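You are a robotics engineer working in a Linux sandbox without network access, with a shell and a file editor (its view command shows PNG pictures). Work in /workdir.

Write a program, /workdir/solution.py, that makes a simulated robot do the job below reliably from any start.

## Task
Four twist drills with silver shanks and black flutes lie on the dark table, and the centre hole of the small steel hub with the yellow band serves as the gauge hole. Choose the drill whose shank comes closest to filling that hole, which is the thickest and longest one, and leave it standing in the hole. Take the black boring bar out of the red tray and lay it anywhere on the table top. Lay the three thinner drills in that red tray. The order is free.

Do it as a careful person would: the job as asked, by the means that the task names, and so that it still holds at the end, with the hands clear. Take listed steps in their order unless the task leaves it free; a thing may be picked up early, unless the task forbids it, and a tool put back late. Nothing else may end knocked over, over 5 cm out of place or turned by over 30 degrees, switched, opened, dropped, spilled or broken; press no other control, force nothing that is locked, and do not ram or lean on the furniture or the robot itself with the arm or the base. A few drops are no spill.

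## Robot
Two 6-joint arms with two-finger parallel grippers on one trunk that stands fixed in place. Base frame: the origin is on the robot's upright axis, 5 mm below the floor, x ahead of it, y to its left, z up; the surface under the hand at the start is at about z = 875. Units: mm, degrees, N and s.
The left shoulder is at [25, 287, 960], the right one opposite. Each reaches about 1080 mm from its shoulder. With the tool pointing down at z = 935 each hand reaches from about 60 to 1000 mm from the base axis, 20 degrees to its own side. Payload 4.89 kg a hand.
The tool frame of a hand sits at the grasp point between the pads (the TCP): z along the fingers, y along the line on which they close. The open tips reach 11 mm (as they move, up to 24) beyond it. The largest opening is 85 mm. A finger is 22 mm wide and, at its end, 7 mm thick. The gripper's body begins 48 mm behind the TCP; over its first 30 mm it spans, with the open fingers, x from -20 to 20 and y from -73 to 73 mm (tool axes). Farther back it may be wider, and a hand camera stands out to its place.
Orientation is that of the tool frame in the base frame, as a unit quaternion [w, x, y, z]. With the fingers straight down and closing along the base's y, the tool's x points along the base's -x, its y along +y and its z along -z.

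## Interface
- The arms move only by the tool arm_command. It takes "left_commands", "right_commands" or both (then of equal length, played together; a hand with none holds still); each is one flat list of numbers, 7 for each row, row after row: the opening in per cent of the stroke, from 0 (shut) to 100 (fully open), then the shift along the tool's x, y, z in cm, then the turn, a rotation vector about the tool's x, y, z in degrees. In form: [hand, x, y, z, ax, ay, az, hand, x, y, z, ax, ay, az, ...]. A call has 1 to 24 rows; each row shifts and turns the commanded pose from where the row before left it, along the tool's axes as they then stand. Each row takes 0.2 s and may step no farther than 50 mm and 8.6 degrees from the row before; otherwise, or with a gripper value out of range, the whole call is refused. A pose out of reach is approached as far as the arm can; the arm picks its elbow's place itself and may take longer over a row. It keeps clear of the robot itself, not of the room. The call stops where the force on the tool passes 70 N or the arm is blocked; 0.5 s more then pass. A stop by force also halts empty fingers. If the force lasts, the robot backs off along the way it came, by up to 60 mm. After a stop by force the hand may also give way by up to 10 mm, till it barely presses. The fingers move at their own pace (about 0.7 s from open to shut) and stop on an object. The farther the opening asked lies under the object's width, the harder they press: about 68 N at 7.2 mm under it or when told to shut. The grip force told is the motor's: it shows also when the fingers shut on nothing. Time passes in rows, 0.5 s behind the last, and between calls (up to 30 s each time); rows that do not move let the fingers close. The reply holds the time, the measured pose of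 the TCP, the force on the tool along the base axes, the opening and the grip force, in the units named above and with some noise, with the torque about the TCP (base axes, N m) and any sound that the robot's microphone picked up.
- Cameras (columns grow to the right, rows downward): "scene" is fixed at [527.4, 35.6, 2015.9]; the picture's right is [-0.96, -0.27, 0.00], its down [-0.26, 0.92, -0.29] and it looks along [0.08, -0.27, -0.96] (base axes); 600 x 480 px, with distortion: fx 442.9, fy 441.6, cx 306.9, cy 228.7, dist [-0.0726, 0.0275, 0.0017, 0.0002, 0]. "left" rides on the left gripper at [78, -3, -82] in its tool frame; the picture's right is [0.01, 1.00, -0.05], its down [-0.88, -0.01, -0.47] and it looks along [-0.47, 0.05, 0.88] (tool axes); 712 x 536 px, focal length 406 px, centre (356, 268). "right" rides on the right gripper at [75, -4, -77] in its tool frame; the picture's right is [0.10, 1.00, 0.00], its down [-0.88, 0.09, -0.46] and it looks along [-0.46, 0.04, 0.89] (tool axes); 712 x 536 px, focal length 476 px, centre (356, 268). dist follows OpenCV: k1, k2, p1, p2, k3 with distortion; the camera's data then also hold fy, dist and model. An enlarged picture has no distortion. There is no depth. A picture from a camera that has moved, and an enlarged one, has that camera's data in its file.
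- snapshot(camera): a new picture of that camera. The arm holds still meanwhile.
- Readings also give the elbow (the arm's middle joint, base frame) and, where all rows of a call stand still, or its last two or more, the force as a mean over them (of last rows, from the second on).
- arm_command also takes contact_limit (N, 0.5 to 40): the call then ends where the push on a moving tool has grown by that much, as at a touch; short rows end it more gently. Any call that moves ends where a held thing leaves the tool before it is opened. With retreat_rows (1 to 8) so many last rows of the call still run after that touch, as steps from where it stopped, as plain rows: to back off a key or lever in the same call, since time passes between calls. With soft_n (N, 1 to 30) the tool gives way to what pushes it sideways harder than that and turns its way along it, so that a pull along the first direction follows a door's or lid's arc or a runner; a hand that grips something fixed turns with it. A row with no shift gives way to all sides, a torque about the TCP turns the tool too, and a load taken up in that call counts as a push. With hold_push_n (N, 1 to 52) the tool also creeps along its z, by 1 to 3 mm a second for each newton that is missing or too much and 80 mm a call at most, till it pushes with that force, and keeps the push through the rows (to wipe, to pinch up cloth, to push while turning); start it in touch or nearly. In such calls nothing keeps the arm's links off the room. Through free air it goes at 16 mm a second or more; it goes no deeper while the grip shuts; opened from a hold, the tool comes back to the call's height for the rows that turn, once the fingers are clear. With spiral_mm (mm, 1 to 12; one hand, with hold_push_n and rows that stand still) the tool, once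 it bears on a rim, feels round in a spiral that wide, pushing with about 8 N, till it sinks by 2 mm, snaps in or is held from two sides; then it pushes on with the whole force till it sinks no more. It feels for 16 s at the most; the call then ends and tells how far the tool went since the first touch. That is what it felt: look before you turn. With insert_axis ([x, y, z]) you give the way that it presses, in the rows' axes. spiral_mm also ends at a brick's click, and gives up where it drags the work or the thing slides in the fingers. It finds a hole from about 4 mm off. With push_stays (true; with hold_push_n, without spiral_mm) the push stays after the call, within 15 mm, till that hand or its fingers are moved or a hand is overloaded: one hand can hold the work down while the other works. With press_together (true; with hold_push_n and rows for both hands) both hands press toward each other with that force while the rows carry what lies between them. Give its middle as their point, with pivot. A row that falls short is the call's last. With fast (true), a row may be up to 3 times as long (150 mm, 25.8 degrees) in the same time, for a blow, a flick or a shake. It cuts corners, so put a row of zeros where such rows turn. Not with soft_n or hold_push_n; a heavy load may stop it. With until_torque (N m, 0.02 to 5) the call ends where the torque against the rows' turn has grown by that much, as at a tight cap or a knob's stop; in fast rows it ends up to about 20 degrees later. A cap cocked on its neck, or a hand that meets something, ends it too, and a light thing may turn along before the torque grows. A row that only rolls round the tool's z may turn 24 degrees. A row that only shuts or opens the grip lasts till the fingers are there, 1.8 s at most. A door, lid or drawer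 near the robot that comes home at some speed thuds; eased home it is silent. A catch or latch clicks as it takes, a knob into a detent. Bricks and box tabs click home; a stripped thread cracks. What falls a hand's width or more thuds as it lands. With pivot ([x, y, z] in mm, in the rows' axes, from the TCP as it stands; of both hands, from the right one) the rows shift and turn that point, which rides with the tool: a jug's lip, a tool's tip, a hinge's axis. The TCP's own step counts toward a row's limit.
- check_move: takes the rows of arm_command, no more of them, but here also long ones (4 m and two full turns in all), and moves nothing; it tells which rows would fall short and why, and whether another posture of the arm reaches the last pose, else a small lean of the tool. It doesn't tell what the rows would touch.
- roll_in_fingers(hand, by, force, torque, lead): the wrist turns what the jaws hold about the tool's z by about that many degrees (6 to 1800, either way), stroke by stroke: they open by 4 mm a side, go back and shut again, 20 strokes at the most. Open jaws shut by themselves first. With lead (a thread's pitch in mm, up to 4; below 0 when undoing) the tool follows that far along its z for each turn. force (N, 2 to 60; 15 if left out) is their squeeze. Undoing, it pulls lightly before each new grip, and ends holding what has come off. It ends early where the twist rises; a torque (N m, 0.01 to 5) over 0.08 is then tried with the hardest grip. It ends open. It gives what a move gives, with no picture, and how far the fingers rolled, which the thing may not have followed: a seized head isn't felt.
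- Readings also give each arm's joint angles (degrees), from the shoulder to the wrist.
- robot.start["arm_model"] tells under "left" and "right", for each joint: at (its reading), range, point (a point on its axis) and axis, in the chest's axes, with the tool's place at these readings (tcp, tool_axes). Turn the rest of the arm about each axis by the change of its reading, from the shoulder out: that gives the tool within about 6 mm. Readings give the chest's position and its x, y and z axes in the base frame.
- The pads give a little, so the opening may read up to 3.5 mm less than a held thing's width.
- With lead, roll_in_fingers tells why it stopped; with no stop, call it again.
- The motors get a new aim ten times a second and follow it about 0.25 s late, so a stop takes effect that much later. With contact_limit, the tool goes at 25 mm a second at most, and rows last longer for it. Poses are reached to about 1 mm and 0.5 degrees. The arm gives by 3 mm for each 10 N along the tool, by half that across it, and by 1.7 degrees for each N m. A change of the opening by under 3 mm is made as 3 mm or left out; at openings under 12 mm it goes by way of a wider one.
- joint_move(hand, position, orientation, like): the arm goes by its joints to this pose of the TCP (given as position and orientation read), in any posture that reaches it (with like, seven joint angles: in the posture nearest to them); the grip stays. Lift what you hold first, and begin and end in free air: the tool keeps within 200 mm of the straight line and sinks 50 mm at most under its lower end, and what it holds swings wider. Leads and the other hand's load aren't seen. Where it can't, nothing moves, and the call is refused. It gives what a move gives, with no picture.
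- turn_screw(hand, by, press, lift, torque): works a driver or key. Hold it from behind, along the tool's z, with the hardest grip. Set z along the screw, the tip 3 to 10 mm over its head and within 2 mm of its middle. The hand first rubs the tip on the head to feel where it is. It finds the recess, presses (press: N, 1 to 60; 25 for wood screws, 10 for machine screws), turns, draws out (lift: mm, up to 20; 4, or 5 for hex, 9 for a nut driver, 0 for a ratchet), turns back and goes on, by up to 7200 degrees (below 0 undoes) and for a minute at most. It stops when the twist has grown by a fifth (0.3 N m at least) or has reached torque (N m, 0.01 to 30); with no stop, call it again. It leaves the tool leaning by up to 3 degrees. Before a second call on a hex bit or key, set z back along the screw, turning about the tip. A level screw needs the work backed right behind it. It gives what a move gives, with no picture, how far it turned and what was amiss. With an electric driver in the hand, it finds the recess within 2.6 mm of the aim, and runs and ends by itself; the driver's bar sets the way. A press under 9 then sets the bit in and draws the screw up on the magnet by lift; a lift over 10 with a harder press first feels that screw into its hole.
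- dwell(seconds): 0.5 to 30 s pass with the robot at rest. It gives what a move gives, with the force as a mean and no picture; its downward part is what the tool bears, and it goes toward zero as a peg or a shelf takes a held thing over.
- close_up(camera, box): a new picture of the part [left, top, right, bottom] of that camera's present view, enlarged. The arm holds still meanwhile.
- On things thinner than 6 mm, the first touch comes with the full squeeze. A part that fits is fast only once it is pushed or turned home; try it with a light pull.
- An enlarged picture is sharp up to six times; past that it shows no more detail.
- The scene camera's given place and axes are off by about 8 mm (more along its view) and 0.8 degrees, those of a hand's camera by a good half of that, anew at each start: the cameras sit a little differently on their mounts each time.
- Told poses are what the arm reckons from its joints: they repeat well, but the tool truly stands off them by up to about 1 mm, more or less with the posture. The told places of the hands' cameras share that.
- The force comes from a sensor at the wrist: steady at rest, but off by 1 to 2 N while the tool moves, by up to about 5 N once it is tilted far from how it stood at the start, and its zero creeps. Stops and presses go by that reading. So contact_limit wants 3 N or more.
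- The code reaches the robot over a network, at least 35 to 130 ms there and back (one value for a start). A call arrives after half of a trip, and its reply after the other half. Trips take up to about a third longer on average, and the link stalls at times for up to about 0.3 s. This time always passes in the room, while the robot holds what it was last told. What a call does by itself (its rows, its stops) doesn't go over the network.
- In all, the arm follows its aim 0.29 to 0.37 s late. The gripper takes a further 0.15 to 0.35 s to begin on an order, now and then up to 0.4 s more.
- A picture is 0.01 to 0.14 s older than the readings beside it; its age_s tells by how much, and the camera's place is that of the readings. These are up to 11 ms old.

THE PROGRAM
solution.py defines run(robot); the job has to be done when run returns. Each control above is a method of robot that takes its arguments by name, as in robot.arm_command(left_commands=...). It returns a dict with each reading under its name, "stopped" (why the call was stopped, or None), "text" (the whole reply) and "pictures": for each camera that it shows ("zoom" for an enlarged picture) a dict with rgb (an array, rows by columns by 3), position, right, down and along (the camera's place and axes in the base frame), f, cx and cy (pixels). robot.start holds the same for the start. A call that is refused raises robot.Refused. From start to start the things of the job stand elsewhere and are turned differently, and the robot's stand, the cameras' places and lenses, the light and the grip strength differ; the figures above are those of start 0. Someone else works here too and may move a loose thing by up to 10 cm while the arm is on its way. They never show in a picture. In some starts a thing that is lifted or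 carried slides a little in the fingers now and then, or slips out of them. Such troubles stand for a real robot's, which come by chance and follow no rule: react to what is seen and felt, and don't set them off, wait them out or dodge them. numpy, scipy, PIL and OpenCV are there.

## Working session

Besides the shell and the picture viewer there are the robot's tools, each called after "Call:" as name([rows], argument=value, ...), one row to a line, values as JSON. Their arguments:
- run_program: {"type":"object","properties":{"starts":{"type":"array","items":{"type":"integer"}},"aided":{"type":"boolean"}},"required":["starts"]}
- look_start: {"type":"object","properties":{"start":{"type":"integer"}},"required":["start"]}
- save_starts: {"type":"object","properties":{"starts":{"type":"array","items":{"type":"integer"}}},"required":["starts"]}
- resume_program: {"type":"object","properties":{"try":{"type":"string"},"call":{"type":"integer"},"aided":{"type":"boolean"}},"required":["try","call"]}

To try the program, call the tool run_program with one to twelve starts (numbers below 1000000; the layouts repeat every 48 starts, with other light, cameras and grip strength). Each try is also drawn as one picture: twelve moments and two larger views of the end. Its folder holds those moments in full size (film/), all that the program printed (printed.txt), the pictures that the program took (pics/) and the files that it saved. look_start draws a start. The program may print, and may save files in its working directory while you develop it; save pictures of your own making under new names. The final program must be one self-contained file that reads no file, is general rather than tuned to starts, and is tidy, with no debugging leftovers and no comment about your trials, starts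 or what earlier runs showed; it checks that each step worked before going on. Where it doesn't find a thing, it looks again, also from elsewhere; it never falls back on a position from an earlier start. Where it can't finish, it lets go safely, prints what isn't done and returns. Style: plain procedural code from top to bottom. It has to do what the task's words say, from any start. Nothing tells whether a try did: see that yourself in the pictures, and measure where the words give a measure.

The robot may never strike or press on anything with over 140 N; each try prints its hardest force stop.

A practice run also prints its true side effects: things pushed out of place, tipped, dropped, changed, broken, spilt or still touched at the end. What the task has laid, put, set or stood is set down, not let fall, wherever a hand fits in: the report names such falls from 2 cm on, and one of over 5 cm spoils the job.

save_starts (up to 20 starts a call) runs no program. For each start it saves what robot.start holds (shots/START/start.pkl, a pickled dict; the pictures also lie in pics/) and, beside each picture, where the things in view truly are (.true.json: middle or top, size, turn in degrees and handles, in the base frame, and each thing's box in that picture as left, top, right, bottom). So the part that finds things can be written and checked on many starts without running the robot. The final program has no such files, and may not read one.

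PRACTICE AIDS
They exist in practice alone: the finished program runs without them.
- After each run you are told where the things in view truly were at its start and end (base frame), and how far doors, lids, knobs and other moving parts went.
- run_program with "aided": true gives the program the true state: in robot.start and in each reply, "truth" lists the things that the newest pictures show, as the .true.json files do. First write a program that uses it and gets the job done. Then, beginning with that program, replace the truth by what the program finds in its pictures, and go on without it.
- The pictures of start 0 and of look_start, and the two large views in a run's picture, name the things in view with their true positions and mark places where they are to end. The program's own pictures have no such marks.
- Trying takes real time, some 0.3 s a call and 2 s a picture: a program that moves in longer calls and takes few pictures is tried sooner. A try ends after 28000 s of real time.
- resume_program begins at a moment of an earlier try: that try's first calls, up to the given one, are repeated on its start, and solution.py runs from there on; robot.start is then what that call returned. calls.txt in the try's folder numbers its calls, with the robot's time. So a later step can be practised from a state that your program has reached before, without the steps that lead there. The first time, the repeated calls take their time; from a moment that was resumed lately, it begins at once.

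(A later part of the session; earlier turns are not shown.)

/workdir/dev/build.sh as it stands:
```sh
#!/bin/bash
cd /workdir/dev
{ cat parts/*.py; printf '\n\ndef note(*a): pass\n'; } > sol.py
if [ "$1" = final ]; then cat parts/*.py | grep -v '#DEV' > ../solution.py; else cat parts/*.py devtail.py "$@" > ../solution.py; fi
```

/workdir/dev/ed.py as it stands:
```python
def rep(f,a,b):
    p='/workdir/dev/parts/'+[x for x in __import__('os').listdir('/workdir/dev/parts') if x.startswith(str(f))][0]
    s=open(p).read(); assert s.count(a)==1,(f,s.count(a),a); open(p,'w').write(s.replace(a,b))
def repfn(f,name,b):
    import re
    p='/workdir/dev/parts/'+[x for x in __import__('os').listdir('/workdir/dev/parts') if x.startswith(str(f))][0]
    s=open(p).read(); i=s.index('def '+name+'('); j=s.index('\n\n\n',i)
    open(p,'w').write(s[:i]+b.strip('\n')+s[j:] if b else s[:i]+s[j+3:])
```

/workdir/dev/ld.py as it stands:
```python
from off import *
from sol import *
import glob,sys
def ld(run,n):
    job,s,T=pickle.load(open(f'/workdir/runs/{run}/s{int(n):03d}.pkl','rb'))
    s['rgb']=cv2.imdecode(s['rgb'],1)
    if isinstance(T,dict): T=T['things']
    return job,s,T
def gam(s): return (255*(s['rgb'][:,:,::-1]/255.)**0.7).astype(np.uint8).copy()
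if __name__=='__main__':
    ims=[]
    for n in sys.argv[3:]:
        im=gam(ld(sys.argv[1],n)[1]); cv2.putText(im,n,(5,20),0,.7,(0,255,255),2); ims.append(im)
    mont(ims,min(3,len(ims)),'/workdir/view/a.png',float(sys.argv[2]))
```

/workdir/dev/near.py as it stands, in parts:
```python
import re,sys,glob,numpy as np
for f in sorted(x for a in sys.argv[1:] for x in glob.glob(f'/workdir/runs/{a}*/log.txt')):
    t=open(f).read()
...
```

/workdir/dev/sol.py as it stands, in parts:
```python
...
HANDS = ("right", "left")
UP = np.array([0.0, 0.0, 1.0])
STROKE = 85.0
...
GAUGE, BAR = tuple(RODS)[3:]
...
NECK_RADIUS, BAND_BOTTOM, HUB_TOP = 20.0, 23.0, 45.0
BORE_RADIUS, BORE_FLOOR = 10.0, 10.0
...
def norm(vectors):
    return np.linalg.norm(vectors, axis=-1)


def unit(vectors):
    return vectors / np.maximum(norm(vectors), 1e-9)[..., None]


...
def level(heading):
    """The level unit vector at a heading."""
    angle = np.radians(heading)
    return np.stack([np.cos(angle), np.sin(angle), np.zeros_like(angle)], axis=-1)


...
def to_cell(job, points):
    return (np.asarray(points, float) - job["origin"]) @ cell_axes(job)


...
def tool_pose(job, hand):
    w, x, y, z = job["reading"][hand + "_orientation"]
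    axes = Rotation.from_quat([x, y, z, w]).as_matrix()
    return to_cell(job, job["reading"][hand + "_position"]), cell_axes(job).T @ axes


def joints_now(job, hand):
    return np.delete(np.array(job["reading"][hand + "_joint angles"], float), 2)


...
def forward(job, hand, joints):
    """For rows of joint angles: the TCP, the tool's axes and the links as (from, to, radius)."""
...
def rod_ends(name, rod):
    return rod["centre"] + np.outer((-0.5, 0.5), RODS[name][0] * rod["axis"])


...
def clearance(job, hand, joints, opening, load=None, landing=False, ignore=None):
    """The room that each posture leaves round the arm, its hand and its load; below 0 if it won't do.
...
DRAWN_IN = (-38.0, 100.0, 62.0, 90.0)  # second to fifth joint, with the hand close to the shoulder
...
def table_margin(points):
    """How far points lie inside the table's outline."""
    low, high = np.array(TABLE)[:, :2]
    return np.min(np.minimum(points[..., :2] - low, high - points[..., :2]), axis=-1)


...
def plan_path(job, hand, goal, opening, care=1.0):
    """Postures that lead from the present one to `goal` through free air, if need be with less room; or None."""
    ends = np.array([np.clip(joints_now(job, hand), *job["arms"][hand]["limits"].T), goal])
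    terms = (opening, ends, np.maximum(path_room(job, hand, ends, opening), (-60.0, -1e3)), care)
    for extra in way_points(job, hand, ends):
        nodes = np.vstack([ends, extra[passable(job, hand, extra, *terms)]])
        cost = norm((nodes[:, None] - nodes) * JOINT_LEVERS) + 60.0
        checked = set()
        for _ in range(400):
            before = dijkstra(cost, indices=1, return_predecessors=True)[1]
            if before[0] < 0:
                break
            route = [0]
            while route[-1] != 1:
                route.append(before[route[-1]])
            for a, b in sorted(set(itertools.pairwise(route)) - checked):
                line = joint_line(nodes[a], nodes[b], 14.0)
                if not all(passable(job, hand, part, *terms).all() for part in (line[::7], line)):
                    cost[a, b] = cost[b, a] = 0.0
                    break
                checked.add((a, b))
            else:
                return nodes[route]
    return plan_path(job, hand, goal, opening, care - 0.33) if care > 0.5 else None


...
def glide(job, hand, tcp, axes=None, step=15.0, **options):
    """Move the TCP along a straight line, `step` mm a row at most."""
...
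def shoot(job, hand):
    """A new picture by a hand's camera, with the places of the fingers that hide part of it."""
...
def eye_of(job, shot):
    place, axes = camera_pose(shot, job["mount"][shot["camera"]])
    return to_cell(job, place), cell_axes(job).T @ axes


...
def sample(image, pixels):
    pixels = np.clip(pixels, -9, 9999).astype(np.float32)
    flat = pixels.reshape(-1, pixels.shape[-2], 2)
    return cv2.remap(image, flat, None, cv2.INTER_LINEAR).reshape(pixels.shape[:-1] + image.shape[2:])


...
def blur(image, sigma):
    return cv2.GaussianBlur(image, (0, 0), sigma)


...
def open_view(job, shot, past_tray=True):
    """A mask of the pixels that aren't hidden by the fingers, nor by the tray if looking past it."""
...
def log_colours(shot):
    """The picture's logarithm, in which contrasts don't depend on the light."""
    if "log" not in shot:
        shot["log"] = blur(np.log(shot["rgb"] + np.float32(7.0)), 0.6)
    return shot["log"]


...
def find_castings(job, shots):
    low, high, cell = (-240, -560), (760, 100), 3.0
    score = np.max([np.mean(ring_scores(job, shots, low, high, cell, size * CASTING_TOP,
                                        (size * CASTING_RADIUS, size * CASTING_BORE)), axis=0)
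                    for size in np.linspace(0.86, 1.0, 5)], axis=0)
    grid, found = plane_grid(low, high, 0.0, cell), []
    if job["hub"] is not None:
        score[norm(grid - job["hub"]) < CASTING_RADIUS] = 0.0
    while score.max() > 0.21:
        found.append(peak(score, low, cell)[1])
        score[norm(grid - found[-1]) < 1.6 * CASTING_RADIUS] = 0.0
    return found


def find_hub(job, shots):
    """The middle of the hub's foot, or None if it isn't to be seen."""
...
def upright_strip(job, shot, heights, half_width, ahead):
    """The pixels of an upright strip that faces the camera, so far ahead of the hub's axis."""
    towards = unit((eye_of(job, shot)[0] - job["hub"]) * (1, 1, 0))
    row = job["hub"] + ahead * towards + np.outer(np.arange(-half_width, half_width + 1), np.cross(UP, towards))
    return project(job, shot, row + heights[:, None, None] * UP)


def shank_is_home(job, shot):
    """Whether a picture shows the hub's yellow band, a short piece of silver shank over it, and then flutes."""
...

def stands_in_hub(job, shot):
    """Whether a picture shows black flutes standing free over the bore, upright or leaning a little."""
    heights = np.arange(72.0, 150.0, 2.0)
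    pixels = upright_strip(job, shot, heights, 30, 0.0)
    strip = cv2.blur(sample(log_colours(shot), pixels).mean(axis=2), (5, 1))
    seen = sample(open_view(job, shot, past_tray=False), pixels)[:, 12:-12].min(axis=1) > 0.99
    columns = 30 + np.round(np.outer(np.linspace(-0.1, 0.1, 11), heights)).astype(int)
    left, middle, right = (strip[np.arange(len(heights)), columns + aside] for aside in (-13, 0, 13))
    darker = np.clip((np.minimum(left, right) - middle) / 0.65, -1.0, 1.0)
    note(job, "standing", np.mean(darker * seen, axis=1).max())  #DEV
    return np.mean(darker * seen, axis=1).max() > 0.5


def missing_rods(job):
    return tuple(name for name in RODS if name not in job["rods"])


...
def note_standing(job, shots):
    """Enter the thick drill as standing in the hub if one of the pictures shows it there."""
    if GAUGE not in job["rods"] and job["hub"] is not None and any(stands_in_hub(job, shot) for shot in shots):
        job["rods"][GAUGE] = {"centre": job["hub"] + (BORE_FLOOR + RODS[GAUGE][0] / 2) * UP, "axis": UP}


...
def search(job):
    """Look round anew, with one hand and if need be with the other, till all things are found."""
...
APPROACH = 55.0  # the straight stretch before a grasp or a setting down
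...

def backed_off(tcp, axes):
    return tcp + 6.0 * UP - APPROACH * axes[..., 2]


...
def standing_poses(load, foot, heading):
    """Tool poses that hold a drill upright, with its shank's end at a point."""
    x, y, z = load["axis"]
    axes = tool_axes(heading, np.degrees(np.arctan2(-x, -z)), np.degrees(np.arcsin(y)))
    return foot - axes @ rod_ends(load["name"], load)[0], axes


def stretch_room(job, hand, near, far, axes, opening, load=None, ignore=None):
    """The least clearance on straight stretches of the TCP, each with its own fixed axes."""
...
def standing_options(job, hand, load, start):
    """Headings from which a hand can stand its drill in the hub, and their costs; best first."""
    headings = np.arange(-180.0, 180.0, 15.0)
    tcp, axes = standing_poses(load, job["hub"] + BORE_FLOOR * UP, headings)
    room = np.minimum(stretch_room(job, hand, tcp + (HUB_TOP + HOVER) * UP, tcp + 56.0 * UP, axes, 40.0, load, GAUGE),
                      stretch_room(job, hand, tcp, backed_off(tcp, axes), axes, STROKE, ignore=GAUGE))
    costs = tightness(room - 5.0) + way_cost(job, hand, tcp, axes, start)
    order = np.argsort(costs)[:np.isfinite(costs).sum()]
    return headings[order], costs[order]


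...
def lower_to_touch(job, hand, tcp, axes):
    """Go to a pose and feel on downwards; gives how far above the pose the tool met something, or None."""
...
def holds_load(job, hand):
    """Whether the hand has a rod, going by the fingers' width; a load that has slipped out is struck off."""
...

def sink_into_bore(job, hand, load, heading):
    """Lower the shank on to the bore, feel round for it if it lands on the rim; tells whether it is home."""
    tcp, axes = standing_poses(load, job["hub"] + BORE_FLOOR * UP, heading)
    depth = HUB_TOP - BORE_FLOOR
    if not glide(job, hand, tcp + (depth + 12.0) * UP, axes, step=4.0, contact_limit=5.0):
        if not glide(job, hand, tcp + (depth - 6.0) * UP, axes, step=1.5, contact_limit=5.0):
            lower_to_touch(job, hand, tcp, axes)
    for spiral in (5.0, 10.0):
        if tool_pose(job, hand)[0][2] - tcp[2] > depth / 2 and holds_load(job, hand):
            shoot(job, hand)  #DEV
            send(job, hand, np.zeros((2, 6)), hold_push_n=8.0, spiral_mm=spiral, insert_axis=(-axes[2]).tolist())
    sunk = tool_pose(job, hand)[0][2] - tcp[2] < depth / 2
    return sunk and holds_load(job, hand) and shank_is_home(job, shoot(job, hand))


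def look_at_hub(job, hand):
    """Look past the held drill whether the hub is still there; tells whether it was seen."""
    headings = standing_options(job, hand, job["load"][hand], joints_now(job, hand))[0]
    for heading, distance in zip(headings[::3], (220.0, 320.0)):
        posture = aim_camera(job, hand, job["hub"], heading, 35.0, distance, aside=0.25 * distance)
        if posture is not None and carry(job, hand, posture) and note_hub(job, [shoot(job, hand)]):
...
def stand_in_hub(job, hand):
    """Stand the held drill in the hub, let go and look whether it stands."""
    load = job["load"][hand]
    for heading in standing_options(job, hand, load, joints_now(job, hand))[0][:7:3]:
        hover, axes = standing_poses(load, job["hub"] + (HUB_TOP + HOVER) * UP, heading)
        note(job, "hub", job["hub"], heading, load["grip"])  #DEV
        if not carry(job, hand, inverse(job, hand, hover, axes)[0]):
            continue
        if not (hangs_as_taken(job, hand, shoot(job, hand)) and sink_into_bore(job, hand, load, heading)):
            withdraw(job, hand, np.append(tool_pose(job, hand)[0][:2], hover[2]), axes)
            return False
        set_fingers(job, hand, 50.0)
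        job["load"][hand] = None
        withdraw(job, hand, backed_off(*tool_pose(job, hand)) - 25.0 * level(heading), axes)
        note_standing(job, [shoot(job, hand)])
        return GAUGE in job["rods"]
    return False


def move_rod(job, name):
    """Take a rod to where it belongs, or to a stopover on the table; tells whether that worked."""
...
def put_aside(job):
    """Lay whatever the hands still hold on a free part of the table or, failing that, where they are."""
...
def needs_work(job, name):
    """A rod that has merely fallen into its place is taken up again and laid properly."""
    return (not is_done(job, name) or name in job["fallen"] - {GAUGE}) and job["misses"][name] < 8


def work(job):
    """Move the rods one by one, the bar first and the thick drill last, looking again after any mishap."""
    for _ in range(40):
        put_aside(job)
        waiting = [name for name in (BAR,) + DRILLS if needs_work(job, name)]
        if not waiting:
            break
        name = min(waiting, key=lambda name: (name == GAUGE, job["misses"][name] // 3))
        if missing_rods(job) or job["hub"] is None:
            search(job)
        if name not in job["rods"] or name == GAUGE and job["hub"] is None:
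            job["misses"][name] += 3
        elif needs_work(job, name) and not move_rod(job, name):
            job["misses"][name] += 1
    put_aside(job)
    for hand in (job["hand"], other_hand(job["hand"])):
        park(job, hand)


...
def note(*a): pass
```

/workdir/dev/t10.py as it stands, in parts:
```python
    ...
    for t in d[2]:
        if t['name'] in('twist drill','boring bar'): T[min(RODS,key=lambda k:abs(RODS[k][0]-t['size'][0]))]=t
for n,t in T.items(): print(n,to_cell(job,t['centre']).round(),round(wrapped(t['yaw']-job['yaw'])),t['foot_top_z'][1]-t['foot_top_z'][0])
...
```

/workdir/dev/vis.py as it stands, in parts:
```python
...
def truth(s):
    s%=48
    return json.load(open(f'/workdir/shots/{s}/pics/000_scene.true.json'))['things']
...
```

```bash
cd /workdir/dev; tail -22 ../runs/018_start72/log.txt | cut -c1-120 | head -8; cat > t16.py <<'E'
from ld import *
job,s,T=ld('018_start72',128)
print(job['yaw'],job['origin'])
for h in HANDS: print(h,joints_now(job,h),clearance(job,h,joints_now(job,h)[None],85.),to_cell(job,job['arms'][h]['root']))
goals = np.array([(swing, *DRAWN_IN, 0.0) for swing in (-40.0, -20.0, -105.0, 0.0,-60,-80,-120,20,40)])
print(clearance(job,'right',goals,85.),forward(job,'right',goals)[0])
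for g in goals[:4]:
    t=time.time(); print(plan_path(job,'right',g,85.),time.time()-t)
E
python3 t16.py; grep -n 'right' ../runs/018_start72/log.txt | head -24 | tail -8 | cut -c1-120
```

```text
[128] 286.9 stock [array([ 342., -218.,    0.]), array([ -51., -548.,    0.])] [  89.  -421.5    0. ] {'thir': '[-165.8 
[128] 286.9 plan third drill ('left', array([-24.8, 180. , -40. ,   0. ]), True)
[128] 286.9 plan third drill ('left', array([-24.8, 180. , -40. ,   0. ]), True)
[128] 286.9 plan third drill ('left', array([-24.8, 180. , -40. ,   0. ]), True)
[128] 286.9 plan second drill ('left', array([-46.,   0., -15.,   0.]), False)
[128] 286.9 plan second drill ('left', array([-46.,   0., -15.,   0.]), False)
[128] 286.9 plan second drill ('left', array([-46.,   0., -15.,   0.]), False)
[128] 286.9 plan third drill ('left', array([-24.8,   0. ,  15. ,   0. ]), True)
-83.4285714285714 [ 696.76 -368.24  863.11]
right [-37.7 -19.4 112.2  92.7 106.9 -90. ] [40.49] [ -21.64 -638.38   96.99]
left [-20.  -37.8  99.7  61.8  90.    0.3] [88.44] [-856.12 -542.25   96.99]
[  0.84  63.23  22.29  99.44 -14.56  19.34  24.89 102.42  84.54] [[  20.15 -414.31  373.82]
 [ -59.01 -413.52  373.82]
 [ 199.1  -581.56  373.82]
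 [-133.66 -439.87  373.82]
 [  94.27 -442.11  373.82]
 [ 154.41 -493.59  373.82]
 [ 206.29 -640.63  373.82]
 [-194.8  -490.15  373.82]
 [-235.06 -558.31  373.82]]
[[-37.7 -19.4 112.2  92.7 106.9 -90. ]
 [-40.  -38.  100.   62.   90.    0. ]] 0.008553028106689453
[[-37.7 -19.4 112.2  92.7 106.9 -90. ]
 [-20.  -38.  100.   62.   90.    0. ]] 0.007978200912475586
[[ -37.7  -19.4  112.2   92.7  106.9  -90. ]
 [-105.   -38.   100.    62.    90.     0. ]] 0.01068258285522461
[[-37.7 -19.4 112.2  92.7 106.9 -90. ]
 [  0.  -38.  100.   62.   90.    0. ]] 0.008890628814697266
171:[110] 252.3     right 7 {'contact_limit': 8.0} [  4.08 -98.78  51.69] F [-1.1, 1.0, -0.4] w 0.0  
172:[111] 254.2     right 6 {'contact_limit': 8.0} [ -1.59 -84.24  30.09] F [-0.8, 1.2, -0.1] w 0.0  
173:[112] 256.4     right 13 {'contact_limit': 5.0} [ -1.27 -84.07  25.69] F [-0.4, 1.1, 0.6] w 0.0 stopped in row 8 (ri
175:[113] 257.4     right 1  [ -1.47 -84.05  25.89] F [-0.5, 1.4, -0.4] w 0.0  
176:[114] 261.7     right 18 {'contact_limit': 12.0} [  -9.31 -154.72   27.19] F [-0.1, 1.4, -0.5] w 0.0  
177:[115] 263.7     right 6  [   4.49 -187.01   74.29] F [-0.3, 1.4, -0.8] w 0.0  
178:[116] 267.9     right 17  [ -58.01 -324.05  246.99] F [-0.1, 0.1, 0.2] w 0.0  
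179:[117] 270.0     right 2  [ -58.01 -324.05  246.99] F [-0.1, 0.0, 0.1] w 85.1  
```

View /workdir/runs/018_start72/film.png

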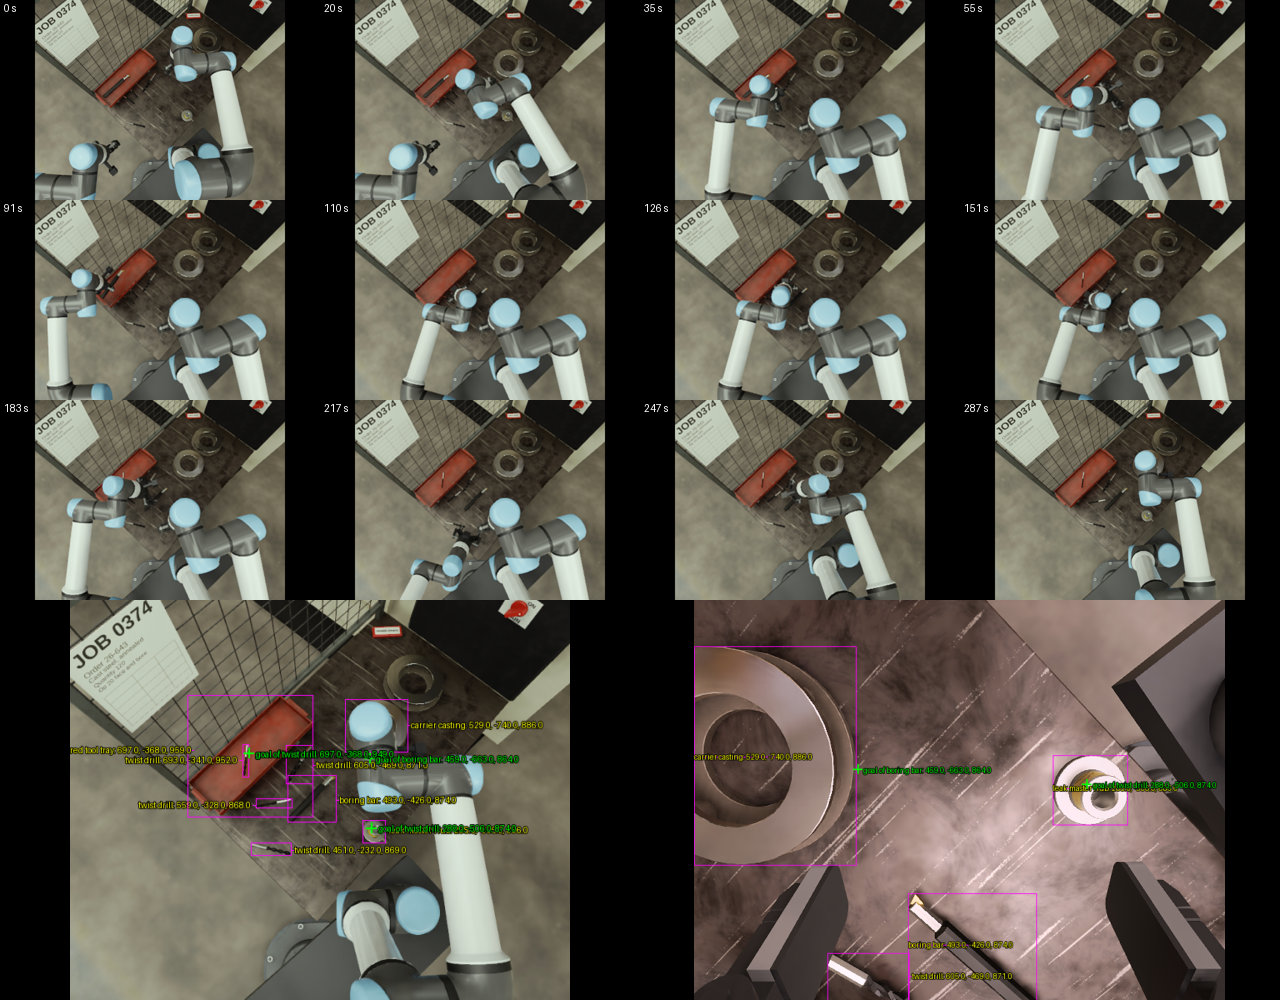

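```bash
cd /workdir/dev; tail -22 ../runs/018_start78/log.txt | cut -c1-170; grep -B6 -A8 'touch 31' ../runs/018_start78/log.txt | cut -c1-170; cat > t16.py <<'E'
from ld import *
f=sorted(glob.glob('/workdir/runs/018_start78/s*.pkl'))
for x in f[-3:]:
    job,s,T=ld('018_start78',x[-7:-4])
    for h in HANDS: print(h,joints_now(job,h),forward(job,h,joints_now(job,h)[None])[0],tool_pose(job,h)[0])
print(job['arms']['left']['limits'].T)
E
python3 t16.py; tail -32 ../runs/018_start80/log.txt | cut -c1-210
```

```text
[218] 451.8     left 3  [ 111.8  -279.06   30.09] F [-1.8, -1.1, -2.3] w 16.8  
[219] 453.8     left 6  [  75.92 -301.     66.49] F [-1.2, -1.6, -1.8] w 16.8  
[220] 458.8     left 20  [ 179.6  -332.34  138.29] F [-0.8, -0.7, -2.2] w 16.8  
[221] 463.6     left 20  [ 154.88 -391.18  125.29] F [0.0, -0.2, -1.8] w 16.8  
[222] 463.6 shot left twis148[ 147. -392.   93.]y-0t110 INHAND[ 2.5 -1.   2.7] h123.0
[222] 463.6 hub [ 154. -340.    0.] 90.0 [ 22.   0. -50.   0.]
[223] 467.3     left 13  [ 147.9  -346.43  186.59] F [-1.2, -0.6, -2.1] w 16.8  
[224] 470.6     left 13  [ 154.52 -357.35  186.79] F [-1.6, -0.2, -1.6] w 16.8  
[225] 470.6 shot left twis148[ 155. -342.  158.]y45t90 INHAND[ 0.3 -1.3  3.3] h148.0
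[225] 470.6 hangs [(np.float64(60.5), np.float32(1.3803267))]
[226] 472.7     left 6 {'contact_limit': 5.0} [ 154.05 -356.69  163.59] F [-1.9, -0.7, -0.8] w 16.8  
[227] 476.1     left 13 {'contact_limit': 5.0} [ 154.16 -357.55  148.19] F [-1.2, -0.2, 3.7] w 16.8  
[228] 477.3     left 6 {'contact_limit': 8.0} [ 153.8  -357.6   148.19] F [-1.2, -0.1, 1.5] w 16.8 stopped in row 3 (left hand): the force on the tool changed by as much 
[228] 477.3 touch 31.71
[229] 477.3 shot left twis148[ 153. -341.  119.]y-83t90 INHAND[-0.5 -1.3  2.8] h149.0
[230] 483.8     left 2 {'hold_push_n': 8.0, 'spiral_mm': 5.0, 'insert_axis': [0.6454044728391954, -0.0, 0.763840995521424]} [ 155.89 -358.67  113.49] F [-1.4, -1.1, 0.3] 
[231] 483.8 shot left twis148[ 156. -343.   84.]y66t90 INHAND[ 0.4 -1.2  2.8] h149.0 leak70[ 156. -342.   23.]y-20t0
[231] 483.8 home 1.6142013 1.6723633
[232] 485.7     left 2  [ 155.82 -358.6   113.49] F [-1.4, -0.6, 0.1] w 50.4  
[233] 488.0     left 8  [ 156.31 -418.54  161.79] F [-1.1, -0.2, -0.1] w 50.4  
[234] 488.0 shot left twis148[ 155. -344.   84.]y-4t90
[234] 488.0 standing 0.9871353
[224] 470.6     left 13  [ 154.52 -357.35  186.79] F [-1.6, -0.2, -1.6] w 16.8  
[225] 470.6 shot left twis148[ 155. -342.  158.]y45t90 INHAND[ 0.3 -1.3  3.3] h148.0
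[225] 470.6 hangs [(np.float64(60.5), np.float32(1.3803267))]
[226] 472.7     left 6 {'contact_limit': 5.0} [ 154.05 -356.69  163.59] F [-1.9, -0.7, -0.8] w 16.8  
[227] 476.1     left 13 {'contact_limit': 5.0} [ 154.16 -357.55  148.19] F [-1.2, -0.2, 3.7] w 16.8  
[228] 477.3     left 6 {'contact_limit': 8.0} [ 153.8  -357.6   148.19] F [-1.2, -0.1, 1.5] w 16.8 stopped in row 3 (left hand): the force on the tool changed by as much 
[228] 477.3 touch 31.71
[229] 477.3 shot left twis148[ 153. -341.  119.]y-83t90 INHAND[-0.5 -1.3  2.8] h149.0
[230] 483.8     left 2 {'hold_push_n': 8.0, 'spiral_mm': 5.0, 'insert_axis': [0.6454044728391954, -0.0, 0.763840995521424]} [ 155.89 -358.67  113.49] F [-1.4, -1.1, 0.3] 
[231] 483.8 shot left twis148[ 156. -343.   84.]y66t90 INHAND[ 0.4 -1.2  2.8] h149.0 leak70[ 156. -342.   23.]y-20t0
[231] 483.8 home 1.6142013 1.6723633
[232] 485.7     left 2  [ 155.82 -358.6   113.49] F [-1.4, -0.6, 0.1] w 50.4  
[233] 488.0     left 8  [ 156.31 -418.54  161.79] F [-1.1, -0.2, -0.1] w 50.4  
[234] 488.0 shot left twis148[ 155. -344.   84.]y-4t90
[234] 488.0 standing 0.9871353
right [-19.9 -37.9  99.9  62.2  90.2  -0.2] [[   9.71 -719.71  375.22]] [   9.93 -719.87  374.99]
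left [ 48.4  57.9  29.6  83.  130.4  97.3] [[ 153.73 -356.73  148.88]] [ 153.8  -357.6   148.19]
right [-19.9 -37.9  99.9  62.2  90.2  -0.2] [[   9.71 -719.71  375.22]] [  10.07 -719.87  374.99]
left [ 48.3  58.5  33.1  87.  129.3  97.1] [[ 155.48 -359.01  113.94]] [ 155.89 -358.67  113.49]
right [-19.9 -37.9  99.9  62.2  90.2  -0.2] [[   9.71 -719.71  375.22]] [  10.   -719.94  374.99]
left [ 52.3  68.5   5.5  66.2 129.3 102.2] [[ 156.28 -418.4   162.2 ]] [ 156.31 -418.54  161.79]
[[-166.  -91.   14.  -62.   25. -171.]
 [ 166.  108.  150.  269.  155.  171.]]
[138] 282.1     left 19  [-422.68 -239.66  379.57] F [0.0, 0.3, 0.7] w 33.6  
[139] 286.5     left 18  [  77.16 -286.3    73.17] F [3.8, -0.7, 1.6] w 33.6  
[140] 286.5 shot left
[140] 286.5 check thick drill [  69.2 -239.8    7.4]h-80s0.97 [  68.4 -241.     7.4]h-80s0.88
[141] 288.7     left 6 {'contact_limit': 8.0} [  73.06 -265.89   51.77] F [3.2, -0.7, 1.8] w 33.6  
[142] 290.7     left 6 {'contact_limit': 8.0} [  70.62 -250.51   28.87] F [4.1, -0.8, 1.6] w 33.6  
[143] 292.9     left 12 {'contact_limit': 5.0} [  71.19 -250.42   25.27] F [3.7, -0.3, 2.6] w 33.6 stopped in row 8 (left hand): the force on the tool changed by as much as was asked; the commanded pose now lie
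[143] 292.9 touch 0.3
[144] 293.8     left 1  [  70.74 -249.88   26.67] F [3.5, -0.4, 1.6] w 33.6  
[145] 295.4     left 2  [  70.73 -250.02   26.77] F [3.3, -0.6, 1.7] w 16.8  
[145] 295.4 width thick drill 16.8
[146] 296.7     left 3  [  70.89 -249.75   32.77] F [3.5, -0.9, -0.5] w 16.8  
[147] 298.6     left 6  [  77.72 -284.64   75.27] F [4.1, -0.3, -0.3] w 16.8  
[148] 303.8     left 21  [ 105.32 -201.32  435.87] F [2.1, -1.5, 0.4] w 16.8  
[149] 308.6     left 20  [ 210.88 -223.27  116.57] F [0.7, -0.3, -0.6] w 16.8  
[150] 308.6 shot left twis148[ 213. -214.   97.]y73t52 INHAND[0.  0.7 0.8] h125.0
[150] 308.6 hub [ 186.  -180.5    0. ] 90.0 [  2.   0. -40.   0.]
[151] 312.7     left 16  [ 185.86 -199.26  165.07] F [4.1, -1.7, 0.2] w 16.8  
[152] 312.7 shot left twis148[ 185. -180.  155.]y104t90 INHAND[-0.4  0.2  0.7] h148.0
[152] 312.7 hangs [(np.float64(58.0), np.float32(2.0173395))]
[153] 314.8     left 6 {'contact_limit': 5.0} [ 185.41 -199.65  141.07] F [4.6, -1.7, 0.2] w 16.8  
[154] 317.8     left 12 {'contact_limit': 5.0} [ 186.49 -199.38  128.97] F [4.4, -1.2, 2.9] w 16.8 stopped in row 12 (left hand): the force on the tool changed by as much as was asked; the commanded pose now li
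[155] 317.8 shot left twis148[ 187. -180.  119.]y24t90 INHAND[0.4 0.2 0.9] h148.0
[156] 333.6     left 2 {'hold_push_n': 8.0, 'spiral_mm': 5.0, 'insert_axis': [0.7646497597924038, -0.0, 0.6444460759826371]} [ 189.93 -204.2   107.47] F [4.2, -1.4, 1.7] w 16.8 stopped in row 2 (left hand): it 
[157] 333.6 shot left twis148[ 190. -184.   98.]y87t77 INHAND[-0.  1.  1.] h147.0 leak70[ 190. -199.   22.]y-118t0
[157] 333.6 home 1.1643722 0.9420285
[158] 335.8     left 2  [ 189.87 -204.12  107.57] F [4.5, -1.3, 2.8] w 50.0  
[159] 338.2     left 8  [ 189.13 -271.95  149.17] F [4.7, -1.3, 2.1] w 50.0  
[160] 338.2 shot left twis148[ 190. -197.   84.]y-92t90
[160] 338.2 standing 0.8991664
[161] 341.9     left 13  [-131.67  -34.5   385.47] F [2.7, 0.6, 0.7] w 50.0  
[162] 345.0     left 12  [-467.26 -181.21  374.47] F [0.1, 0.1, 0.4] w 50.0  
```

```bash
cd /workdir/dev; grep 'spiral' ../runs/018_start80/log.txt | cut -c170-700; grep -h 'spiral' ../runs/018_start69/log.txt | cut -c170-700; cat > t17.py <<'E'
from ld import *
import re
for d in sorted(x for a in sys.argv[1:] for x in glob.glob(f'/workdir/runs/{a}*')):
    run=d.split('/')[-1]; L=open(d+'/log.txt').read()
    m=re.findall(r'\[(\d+)\] [\d.]+ hangs',L)
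    if not m: continue
    fs=[int(f[-7:-4]) for f in sorted(glob.glob(d+'/s*.pkl'))]; k=fs.index(int(m[-1]))
    hub=None
    for n in fs[k::-1]:
        T=ld(run,n)[2]; h=[t for t in T if t['name'].startswith('leak')]
        if h: hub=h[0]; break
    job,s,T=ld(run,fs[k]); hand=s['camera']; load=job['load'][hand]; tcp,axes=tool_pose(job,hand)
    f=unit(axes[:,2]*(1,1,0)); B=np.array([f,np.cross(UP,f)])
    H=to_cell(job,hub['centre'])
    j2,s2,T2=ld(run,fs[k+1]); tcp2,axes2=tool_pose(j2,hand); end=tcp2+axes2@rod_ends(GAUGE,load)[0]
    dr=[t for t in T if t['name']=='twist drill' and t['size'][0]>140]
    e=B@(to_cell(job,dr[0]['centre'])-tcp-axes@load['centre']) if dr else None
    h2=find_hub(job,[s]); h3=find_hub(job,[s,ld(run,fs[k-1])[1]]); h0=ld(run,fs[13])[0]['hub']
    print(run[:3],run[9:],hand[0],'est',(B@(job['hub']-H)).round(1),'hov',h2 if h2 is None else (B@(h2-H)).round(1),'surv',(B@(h0-H)).round(1),'inh',e if e is None else e.round(1),dr and dr[0]['tilt'],'endz',end[2].round(1),hub['size'][0])
E
python3 t17.py 013 014 017 018; python3 -c "
from ld import *
print([t for t in truth(0) if 'hub' in t['name']])"
```

```text
 w 16.8 stopped in row 2 (left hand): it sank and bears again, or is held from two sides; the commanded pose is now the measured one 
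 w 16.8  
014 13 l est [-0.3 -0.6] hov [-0.9 -0.4] surv [1.5 0.4] inh [ 0.  -1.2] 90 endz 9.4 70.0
014 6 r est [-1.2 -0. ] hov [-1.7  0.5] surv [ 0.3 -0. ] inh [ 0.6 -0.8] 90 endz 8.4 70.0
014 60 r est [ 0.4 -1. ] hov [ 0.5 -0.5] surv [-0.2 -1.3] inh [-0.5  0. ] 90 endz 10.3 70.0
014 7 l est [-0.8  0.2] hov None surv [-1.1  0.7] inh [-0.1 -0.3] 90 endz 10.2 70.0
014 79 r est [1.  1.1] hov None surv [2.1 0.1] inh [0.1 0.4] 90 endz 44.5 70.0
014 94 l est [-1.4 -0.4] hov [-1.4  1.1] surv [0.1 1.2] inh [ 0.1 -0.4] 90 endz 9.5 70.0
017 56 r est [-0.   0.6] hov [-0.5  0.9] surv [0.2 1.1] inh [-0.6 -0. ] 90 endz 8.5 70.0
017 57 r est [-1.5 -1.2] hov None surv [ 0.1 -0.9] inh [0.3 0.5] 90 endz 45.8 70.0
017 58 r est [-1.1 -2.1] hov [-1.5 -1.5] surv [-0.   0.2] inh [-0.1  0.1] 90 endz 43.0 70.0
017 59 r est [-0.9  0.2] hov [-1.1  0.7] surv [-0.3 -0.1] inh [0.6 0.1] 90 endz 7.5 70.0
017 62 r est [-0.7  1.3] hov [-0.9  0.6] surv [-0.7  1.3] inh [-0.1  0.1] 90 endz 8.6 70.0
017 63 l est [-0.4 -0.9] hov [-1.3 -1.1] surv [-0.1 -1.8] inh [-0.1 -0.4] 90 endz 9.7 70.0
017 64 l est [0.3 0. ] hov [-0.9  0.1] surv [-0.2  0.3] inh [-0.1 -1. ] 90 endz 10.2 70.0
017 65 r est [-0.1 -1.2] hov [-2.3  1.3] surv [ 0.3 -0.6] inh [ 0.3 -0.5] 90 endz 8.3 70.0
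018 67 r est [-1.5  2.3] hov [-1.7  1.9] surv [-0.6  1.8] inh [-0.3 -0.1] 90 endz 42.2 70.0
018 68 r est [ 0.4 -1.4] hov None surv [ 0.3 -1.8] inh [-1.  -0.3] 90 endz 44.7 70.0
018 69 r est [-0.7 -1.5] hov [-1.4 -1.5] surv [ 0.7 -0.8] inh [-0.5 -0.1] 90 endz 43.0 70.0
018 70 r est [-0.5 -0.3] hov None surv [0.2 1. ] inh [-0.7 -0.1] 90 endz 9.7 70.0
018 71 l est [-1.3  0.8] hov None surv [-0.8  1.8] inh [0.3 0.1] 90 endz 44.5 70.0
018 73 l est [ 0.8 -0.7] hov None surv [-1.3  0.6] inh [-0.2  0.5] 90 endz 44.7 70.0
018 76 l est [-0.4 -1.6] hov [-0.8 -1. ] surv [-0.4 -1.6] inh [0.4 0.1] 90 endz 6.8 70.0
018 77 r est [-1.9  0.7] hov [-1.9  0.7] surv [-0.8  0.9] inh [0.4 1. ] 90 endz 44.4 70.0
018 78 l est [0.9 2.9] hov [-0.6  1.9] surv [1.4 2.9] inh [-1.3 -0.3] 90 endz 41.8 70.0
018 80 l est [-1.3 -1.2] hov [-0.8  0.3] surv [-0.8  1.3] inh [0.2 0.4] 90 endz 44.6 70.0
[{'name': 'hub bore', 'top': [602.0, -342.0, 885.0], 'size': [20.0, 20.0], 'yaw': 143.0}, {'name': 'leak master hub', 'centre': [602.0, -342.0, 897.0], 'size': [70.0, 70.0, 45.0], 'yaw': 121.0, 'tilt': 0, 'foot_top_z': [875.0, 920.0], 'box': [298, 210, 324, 235]}]
```

```bash
cd /workdir/dev; python3 - <<'E'
from ed import *
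repfn(55,'stands_in_hub','''
def stands_in_hub(job, shots):
    """Whether the pictures show black flutes standing free over the bore, upright or leaning a little."""
    heights = np.arange(72.0, 150.0, 2.0)
    columns = 30 + np.round(np.outer(np.linspace(-0.1, 0.1, 11), heights)).astype(int)
    dark, shown = 0.0, 0
    for shot in shots:
        pixels = upright_strip(job, shot, heights, 30, 0.0)
        strip = cv2.blur(sample(log_colours(shot), pixels).mean(axis=2), (5, 1))
        seen = sample(open_view(job, shot, past_tray=False), pixels)[:, 12:-12].min(axis=1) > 0.99
        left, middle, right = (strip[np.arange(len(heights)), columns + aside] for aside in (-13, 0, 13))
        dark += np.max(np.clip((np.minimum(left, right) - middle) / 0.65, -1.0, 1.0) @ seen)
        shown += seen.sum()
    note(job, "standing", dark / max(shown, len(heights)))  #DEV
    return dark / max(shown, len(heights)) > 0.55
''')
rep(55,'any(stands_in_hub(job, shot) for shot in shots)','stands_in_hub(job, shots)')
rep(50,'''    if job["hub"] is not None:
        score[norm(grid - job["hub"])''','''    score[table_margin(grid) < 50.0] = 0.0
    if job["hub"] is not None:
        score[norm(grid - job["hub"])''')
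E
./build.sh; cat > t18.py <<'E'
from ld import *
import re,sol
out=[]; sol.note=lambda j,*a: out.append(a)
for d in sorted(x for a in sys.argv[1:] for x in glob.glob(f'/workdir/runs/{a}*')):
    run=d.split('/')[-1]; L=open(d+'/log.txt').read(); fs=[int(f[-7:-4]) for f in sorted(glob.glob(d+'/s*.pkl'))]; o=[]
    for n in re.findall(r'\[(\d+)\] [\d.]+ stock',L):
        k=fs.index(int(n)); D=[ld(run,x) for x in fs[k-5:k+1]]; job=D[-1][0]
        if job['hub'] is None: job['hub']=ld(run,fs[k+1])[0]['hub']
        true=any(t['name']=='twist drill' and t['foot_top_z'][1]-t['foot_top_z'][0]>130 for x in D for t in x[2])
        stands_in_hub(job,[x[1] for x in D]); o.append(f"{out[-1][1]:.2f}{'T' if true else ''}")
    print(run[:3],run[9:],*o,end='; ')
E
python3 t18.py 011 012 013 014 017 018
```

```text
011 2 -0.01; 011 3 0.13 -0.04 -0.07 -0.31; 011 4 -0.08 -0.15 -0.10 0.93T 0.96T 0.97T 0.86T; 011 5 -0.02 -0.13 0.02; 012 3; 013 12 0.00 -0.06 -0.10; 013 13 -0.26 -0.35 -0.15 -0.06 -0.11 0.02 -0.16 -0.17 -0.18; 013 18 -0.02 -0.09; 013 27 -0.03 -0.10 -0.09 -0.10; 013 31 -0.14 -0.01 -0.36 -0.18; 013 42 -0.13 -0.03; 013 43 -0.04; 013 46 -0.34 -0.22 -0.33 -0.11; 014 13 -0.25 -0.38; 014 6 0.32 0.26 0.26 -0.01 0.43; 014 60 -0.03 -0.01 -0.05 -0.11 -0.16 -0.01 -0.05; 014 7 -0.15; 014 79 -0.13 -0.12 -0.22 -0.24 -0.17; 014 94 -0.26 -0.23 -0.24; 017 56 -0.15; 017 57 -0.10; 017 58 -0.18; 017 59 0.03; 017 62 0.09; 017 63 -0.15 -0.27; 017 64 -0.44; 017 65 0.02; 018 67 -0.22 0.41; 018 68 -0.06; 018 69 -0.13; 018 70 -0.13; 018 71 0.03 0.04 -0.18 0.10 -0.03; 018 72 -0.07 -0.18 -0.07 -0.13; 018 73 -0.04 -0.16 -0.15; 018 74 0.11 -0.24 -0.04 0.44; 018 76 -0.11; 018 77 -0.00; 018 78 -0.06 0.02 -0.03 -0.17 -0.03 -0.07; 018 80 -0.08 -0.09 -0.09; 
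```

```bash
cd /workdir/dev; python3 - <<'E'
from ed import *
rep(55,'''.min(axis=1) > 0.99
        left,''','''.min(axis=1) > 0.99
        eye = eye_of(job, shot)[0] - job["hub"]
        seen &= (heights - HUB_TOP) * norm(eye[:2]) > (eye[2] - heights) * NECK_RADIUS  # not against the dark bore
        left,''')
E
./build.sh; python3 t18.py 011_start4 014_start6 018_start67 018_start74; cat > t19.py <<'E'
from ld import *
import re,sol
out=[]; sol.note=lambda j,*a: out.append(a); o=[]
for d in sorted(x for a in sys.argv[1:] for x in glob.glob(f'/workdir/runs/{a}*')):
    run=d.split('/')[-1]; L=open(d+'/log.txt').read()
    if ' home ' not in L: continue
    job,s,T=ld(run,re.findall(r'\[(\d+)\] [\d.]+ standing',L)[-1]); stands_in_hub(job,[s]); e=eye_of(job,s)[0]-job['hub']; o.append(f"{out[-1][1]:.2f}({norm(e[:2]):.0f},{e[2]:.0f})")
print(*sorted(o))
E
echo; python3 t19.py 013 014 017 018
```

```text
011 4 -0.12 -0.13 -0.10 0.93T 0.96T 0.97T 0.86T; 014 6 0.00 0.00 -0.08 0.05 0.00; 014 60 -0.09 -0.01 -0.02 -0.11 -0.10 -0.01 -0.05; 018 67 -0.01 0.06; 018 74 -0.11 -0.06 -0.00 -0.03; 
0.76(194,124) 0.83(192,152) 0.84(205,97) 0.84(210,123) 0.89(203,94) 0.90(198,138) 0.91(195,166) 0.92(194,163) 0.92(207,129) 0.93(195,95) 0.95(182,148) 0.95(193,126) 0.96(192,166) 0.97(188,151) 0.97(194,149) 0.97(210,94) 0.98(189,153) 0.98(194,90) 0.99(178,146) 0.99(184,171) 0.99(186,142) 0.99(197,120) 0.99(198,127) 0.99(201,132) 0.99(207,150) 0.99(211,110) 1.00(183,165) 1.00(185,137) 1.00(190,151) 1.00(193,127) 1.00(205,105) 1.00(206,113)
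```

```bash
cd /workdir/dev; python3 - <<'E'
from ed import *
rep(20,'''                return nodes[route]
''','''                return np.vstack([joints_now(job, hand), nodes[route[1:]]])
''')
rep(60,'''def backed_off(tcp, axes):
    return tcp + 6.0 * UP - APPROACH * axes[..., 2]
''','''def backed_off(tcp, axes, aside=0.0):
    """Where the TCP is before a grasp or after letting go; `aside` takes it farther back on the level."""
    return tcp + 6.0 * UP - APPROACH * axes[..., 2] - aside * unit(axes[..., 2] * (1, 1, 0))
''')
rep(60,"stretch_room(job, hand, tcp, backed_off(tcp, axes), axes, STROKE, ignore=GAUGE))","stretch_room(job, hand, tcp, backed_off(tcp, axes, 25.0), axes, STROKE, ignore=GAUGE))")
rep(70,"backed_off(*tool_pose(job, hand)) - 25.0 * level(heading)","backed_off(*tool_pose(job, hand), 25.0)")
repfn(70,'sink_into_bore','''
def sink_into_bore(job, hand, load, heading):
    """Lower the shank into the bore, trying round about if it lands on the rim; tells whether it is home."""
    home, axes = standing_poses(load, job["hub"] + BORE_FLOOR * UP, heading)
    depth = HUB_TOP - BORE_FLOOR
    if glide(job, hand, home + (depth + 8.0) * UP, axes, step=4.0, contact_limit=5.0):
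        return False
    for shift in [np.zeros(3), *2.0 * level([0, 120, 240, 60, 180, 300]), *4.2 * level(np.arange(0, 1600, 160))]:
        glide(job, hand, home + shift + (depth + 5.0) * UP, axes, step=3.0)
        if not holds_load(job, hand):
            return False
        if not glide(job, hand, home + shift + (depth - 12.0) * UP, axes, step=1.5, contact_limit=5.0):
            lower_to_touch(job, hand, home + shift, axes)
        here = tool_pose(job, hand)[0]
        note(job, "peck", shift, here - home)  #DEV
        if here[2] - home[2] < depth / 3:
            return holds_load(job, hand) and shank_is_home(job, shoot(job, hand))
        glide(job, hand, np.append(here[:2], home[2] + depth + 5.0), axes, step=3.0)
    return False
''')
rep(70,'''    for _ in range(40):
        put_aside(job)
''','''    went_well = True
    for _ in range(40):
        put_aside(job)
''')
rep(70,'''        if missing_rods(job) or job["hub"] is None:
            search(job)
        if name not in job["rods"] or name == GAUGE and job["hub"] is None:
            job["misses"][name] += 3
        elif needs_work(job, name) and not move_rod(job, name):
            job["misses"][name] += 1
''','''        if not went_well or missing_rods(job) or job["hub"] is None:
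            search(job)
        if name not in job["rods"] or name == GAUGE and job["hub"] is None:
            job["misses"][name] += 3
        elif needs_work(job, name):
            went_well = move_rod(job, name)
            job["misses"][name] += not went_well
''')
E
./build.sh; grep 'check bor\|seek' ../runs/018_start74/log.txt | cut -c1-150; grep 'plan\|check third\|width' ../runs/018_start73/log.txt | cut -c1-150; grep -h 'INHAND' ../runs/01[3478]*/log.txt | grep 'h14[6-9]' | grep -o 'INHAND\[[^]]*\]' | tr -d '[]' | sed 's/INHAND//' | awk '{printf "%d ", $3}'
```

```text
[25] 47.6 seek ('boring bar',) 85.0 [[0.89]
[25] 47.6 seek ('thin drill', 'second drill', 'third drill') 0.0 [[0.8  0.63 0.48]
[27] 69.1 check boring bar [-85.    0.   94.6]h178s1.03 [-84.    1.   94.6]h178s0.89
[41] 95.5 check boring bar [ -56.2 -333.4    9.6]h149s0.74 [ -60.  -330.     9.6]h150s0.00
[80] 171.7 check boring bar [ -83.6 -351.9    9.6]h156s0.09 [ -56.2 -333.4    9.6]h149s0.74
[80] 171.7 seek ('boring bar',) 85.0 [[0.09]
[80] 171.7 seek ('boring bar',) 0.0 [[0.69]
[80] 171.7 seek ('second drill',) 0.0 [[0.77]
[120] 252.0 check boring bar [-104.9 -357.6    9.6]h151s0.74 [-105.8 -357.1    9.6]h150s0.69
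[120] 252.0 seek ('third drill',) 0.0 [[0.82]
[144] 304.9 check boring bar [-104.9 -357.6    9.6]h150s0.73 [-104.9 -357.6    9.6]h151s0.74
[144] 304.9 seek ('third drill',) 0.0 [[0.95]
[25] 44.7 plan boring bar ('left', array([ 11.52, 180.  ,  15.  ,  12.  ]), True)
[33] 79.2 width boring bar 18.9
[42] 95.9 plan thin drill ('left', array([  4.,   0., -30.,   0.]), True)
[49] 109.5 width thin drill 8.3
[58] 126.5 plan second drill ('left', array([  4.48,   0.  , -30.  ,   0.  ]), True)
[65] 140.3 width second drill 10.2
[74] 157.1 plan third drill ('left', array([-24.8,   0. , -30. ,   0. ]), True)
[76] 162.2 check third drill [-175.9 -159.9    5.4]h-89s0.85 [-177.  -159.     5.4]h-87s0.83
[81] 170.7 width third drill 0.0
[96] 195.6 plan third drill ('left', array([-24.8, 180. ,  30. ,   0. ]), True)
[98] 202.1 check third drill [-125.  -160.     5.4]h-90s0.84 [-125.  -163.     5.4]h-90s0.86
[103] 211.3 width third drill 12.8
[119] 238.2 plan third drill ('left', array([-24.8, 180. ,   0. ,   0. ]), True)
[121] 244.6 check third drill [-146.  -166.     5.4]h-91s0.82 [-146.  -167.     5.4]h-89s0.85
[126] 254.1 width third drill 12.8
[135] 270.4 check third drill [-124.2    1.4   90.4]h-39s0.94 [-125.     2.    90.4]h-40s0.00
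[135] 270.4 plan thick drill ('left', array([2., 0., 0., 0.]), False)
[142] 284.6 width thick drill 16.6
[151] 298.6 plan thick drill ('left', array([  2.,   0., -30.,   0.]), True)
[158] 311.0 width thick drill 16.6
0 0 5 5 1 1 0 0 0 0 0 0 -1 0 3 3 -1 0 0 1 1 0 0 1 1 2 0 0 0 0 0 0 1 0 0 1 1 -1 -1 0 1 1 1 2 2 1 0 0 1 -1 0 1 2 4 4 4 0 0 0 0 0 0 0 0 0 0 0 0 0 -11 3 3 0 0 0 3 2 2 0 0 1 
```

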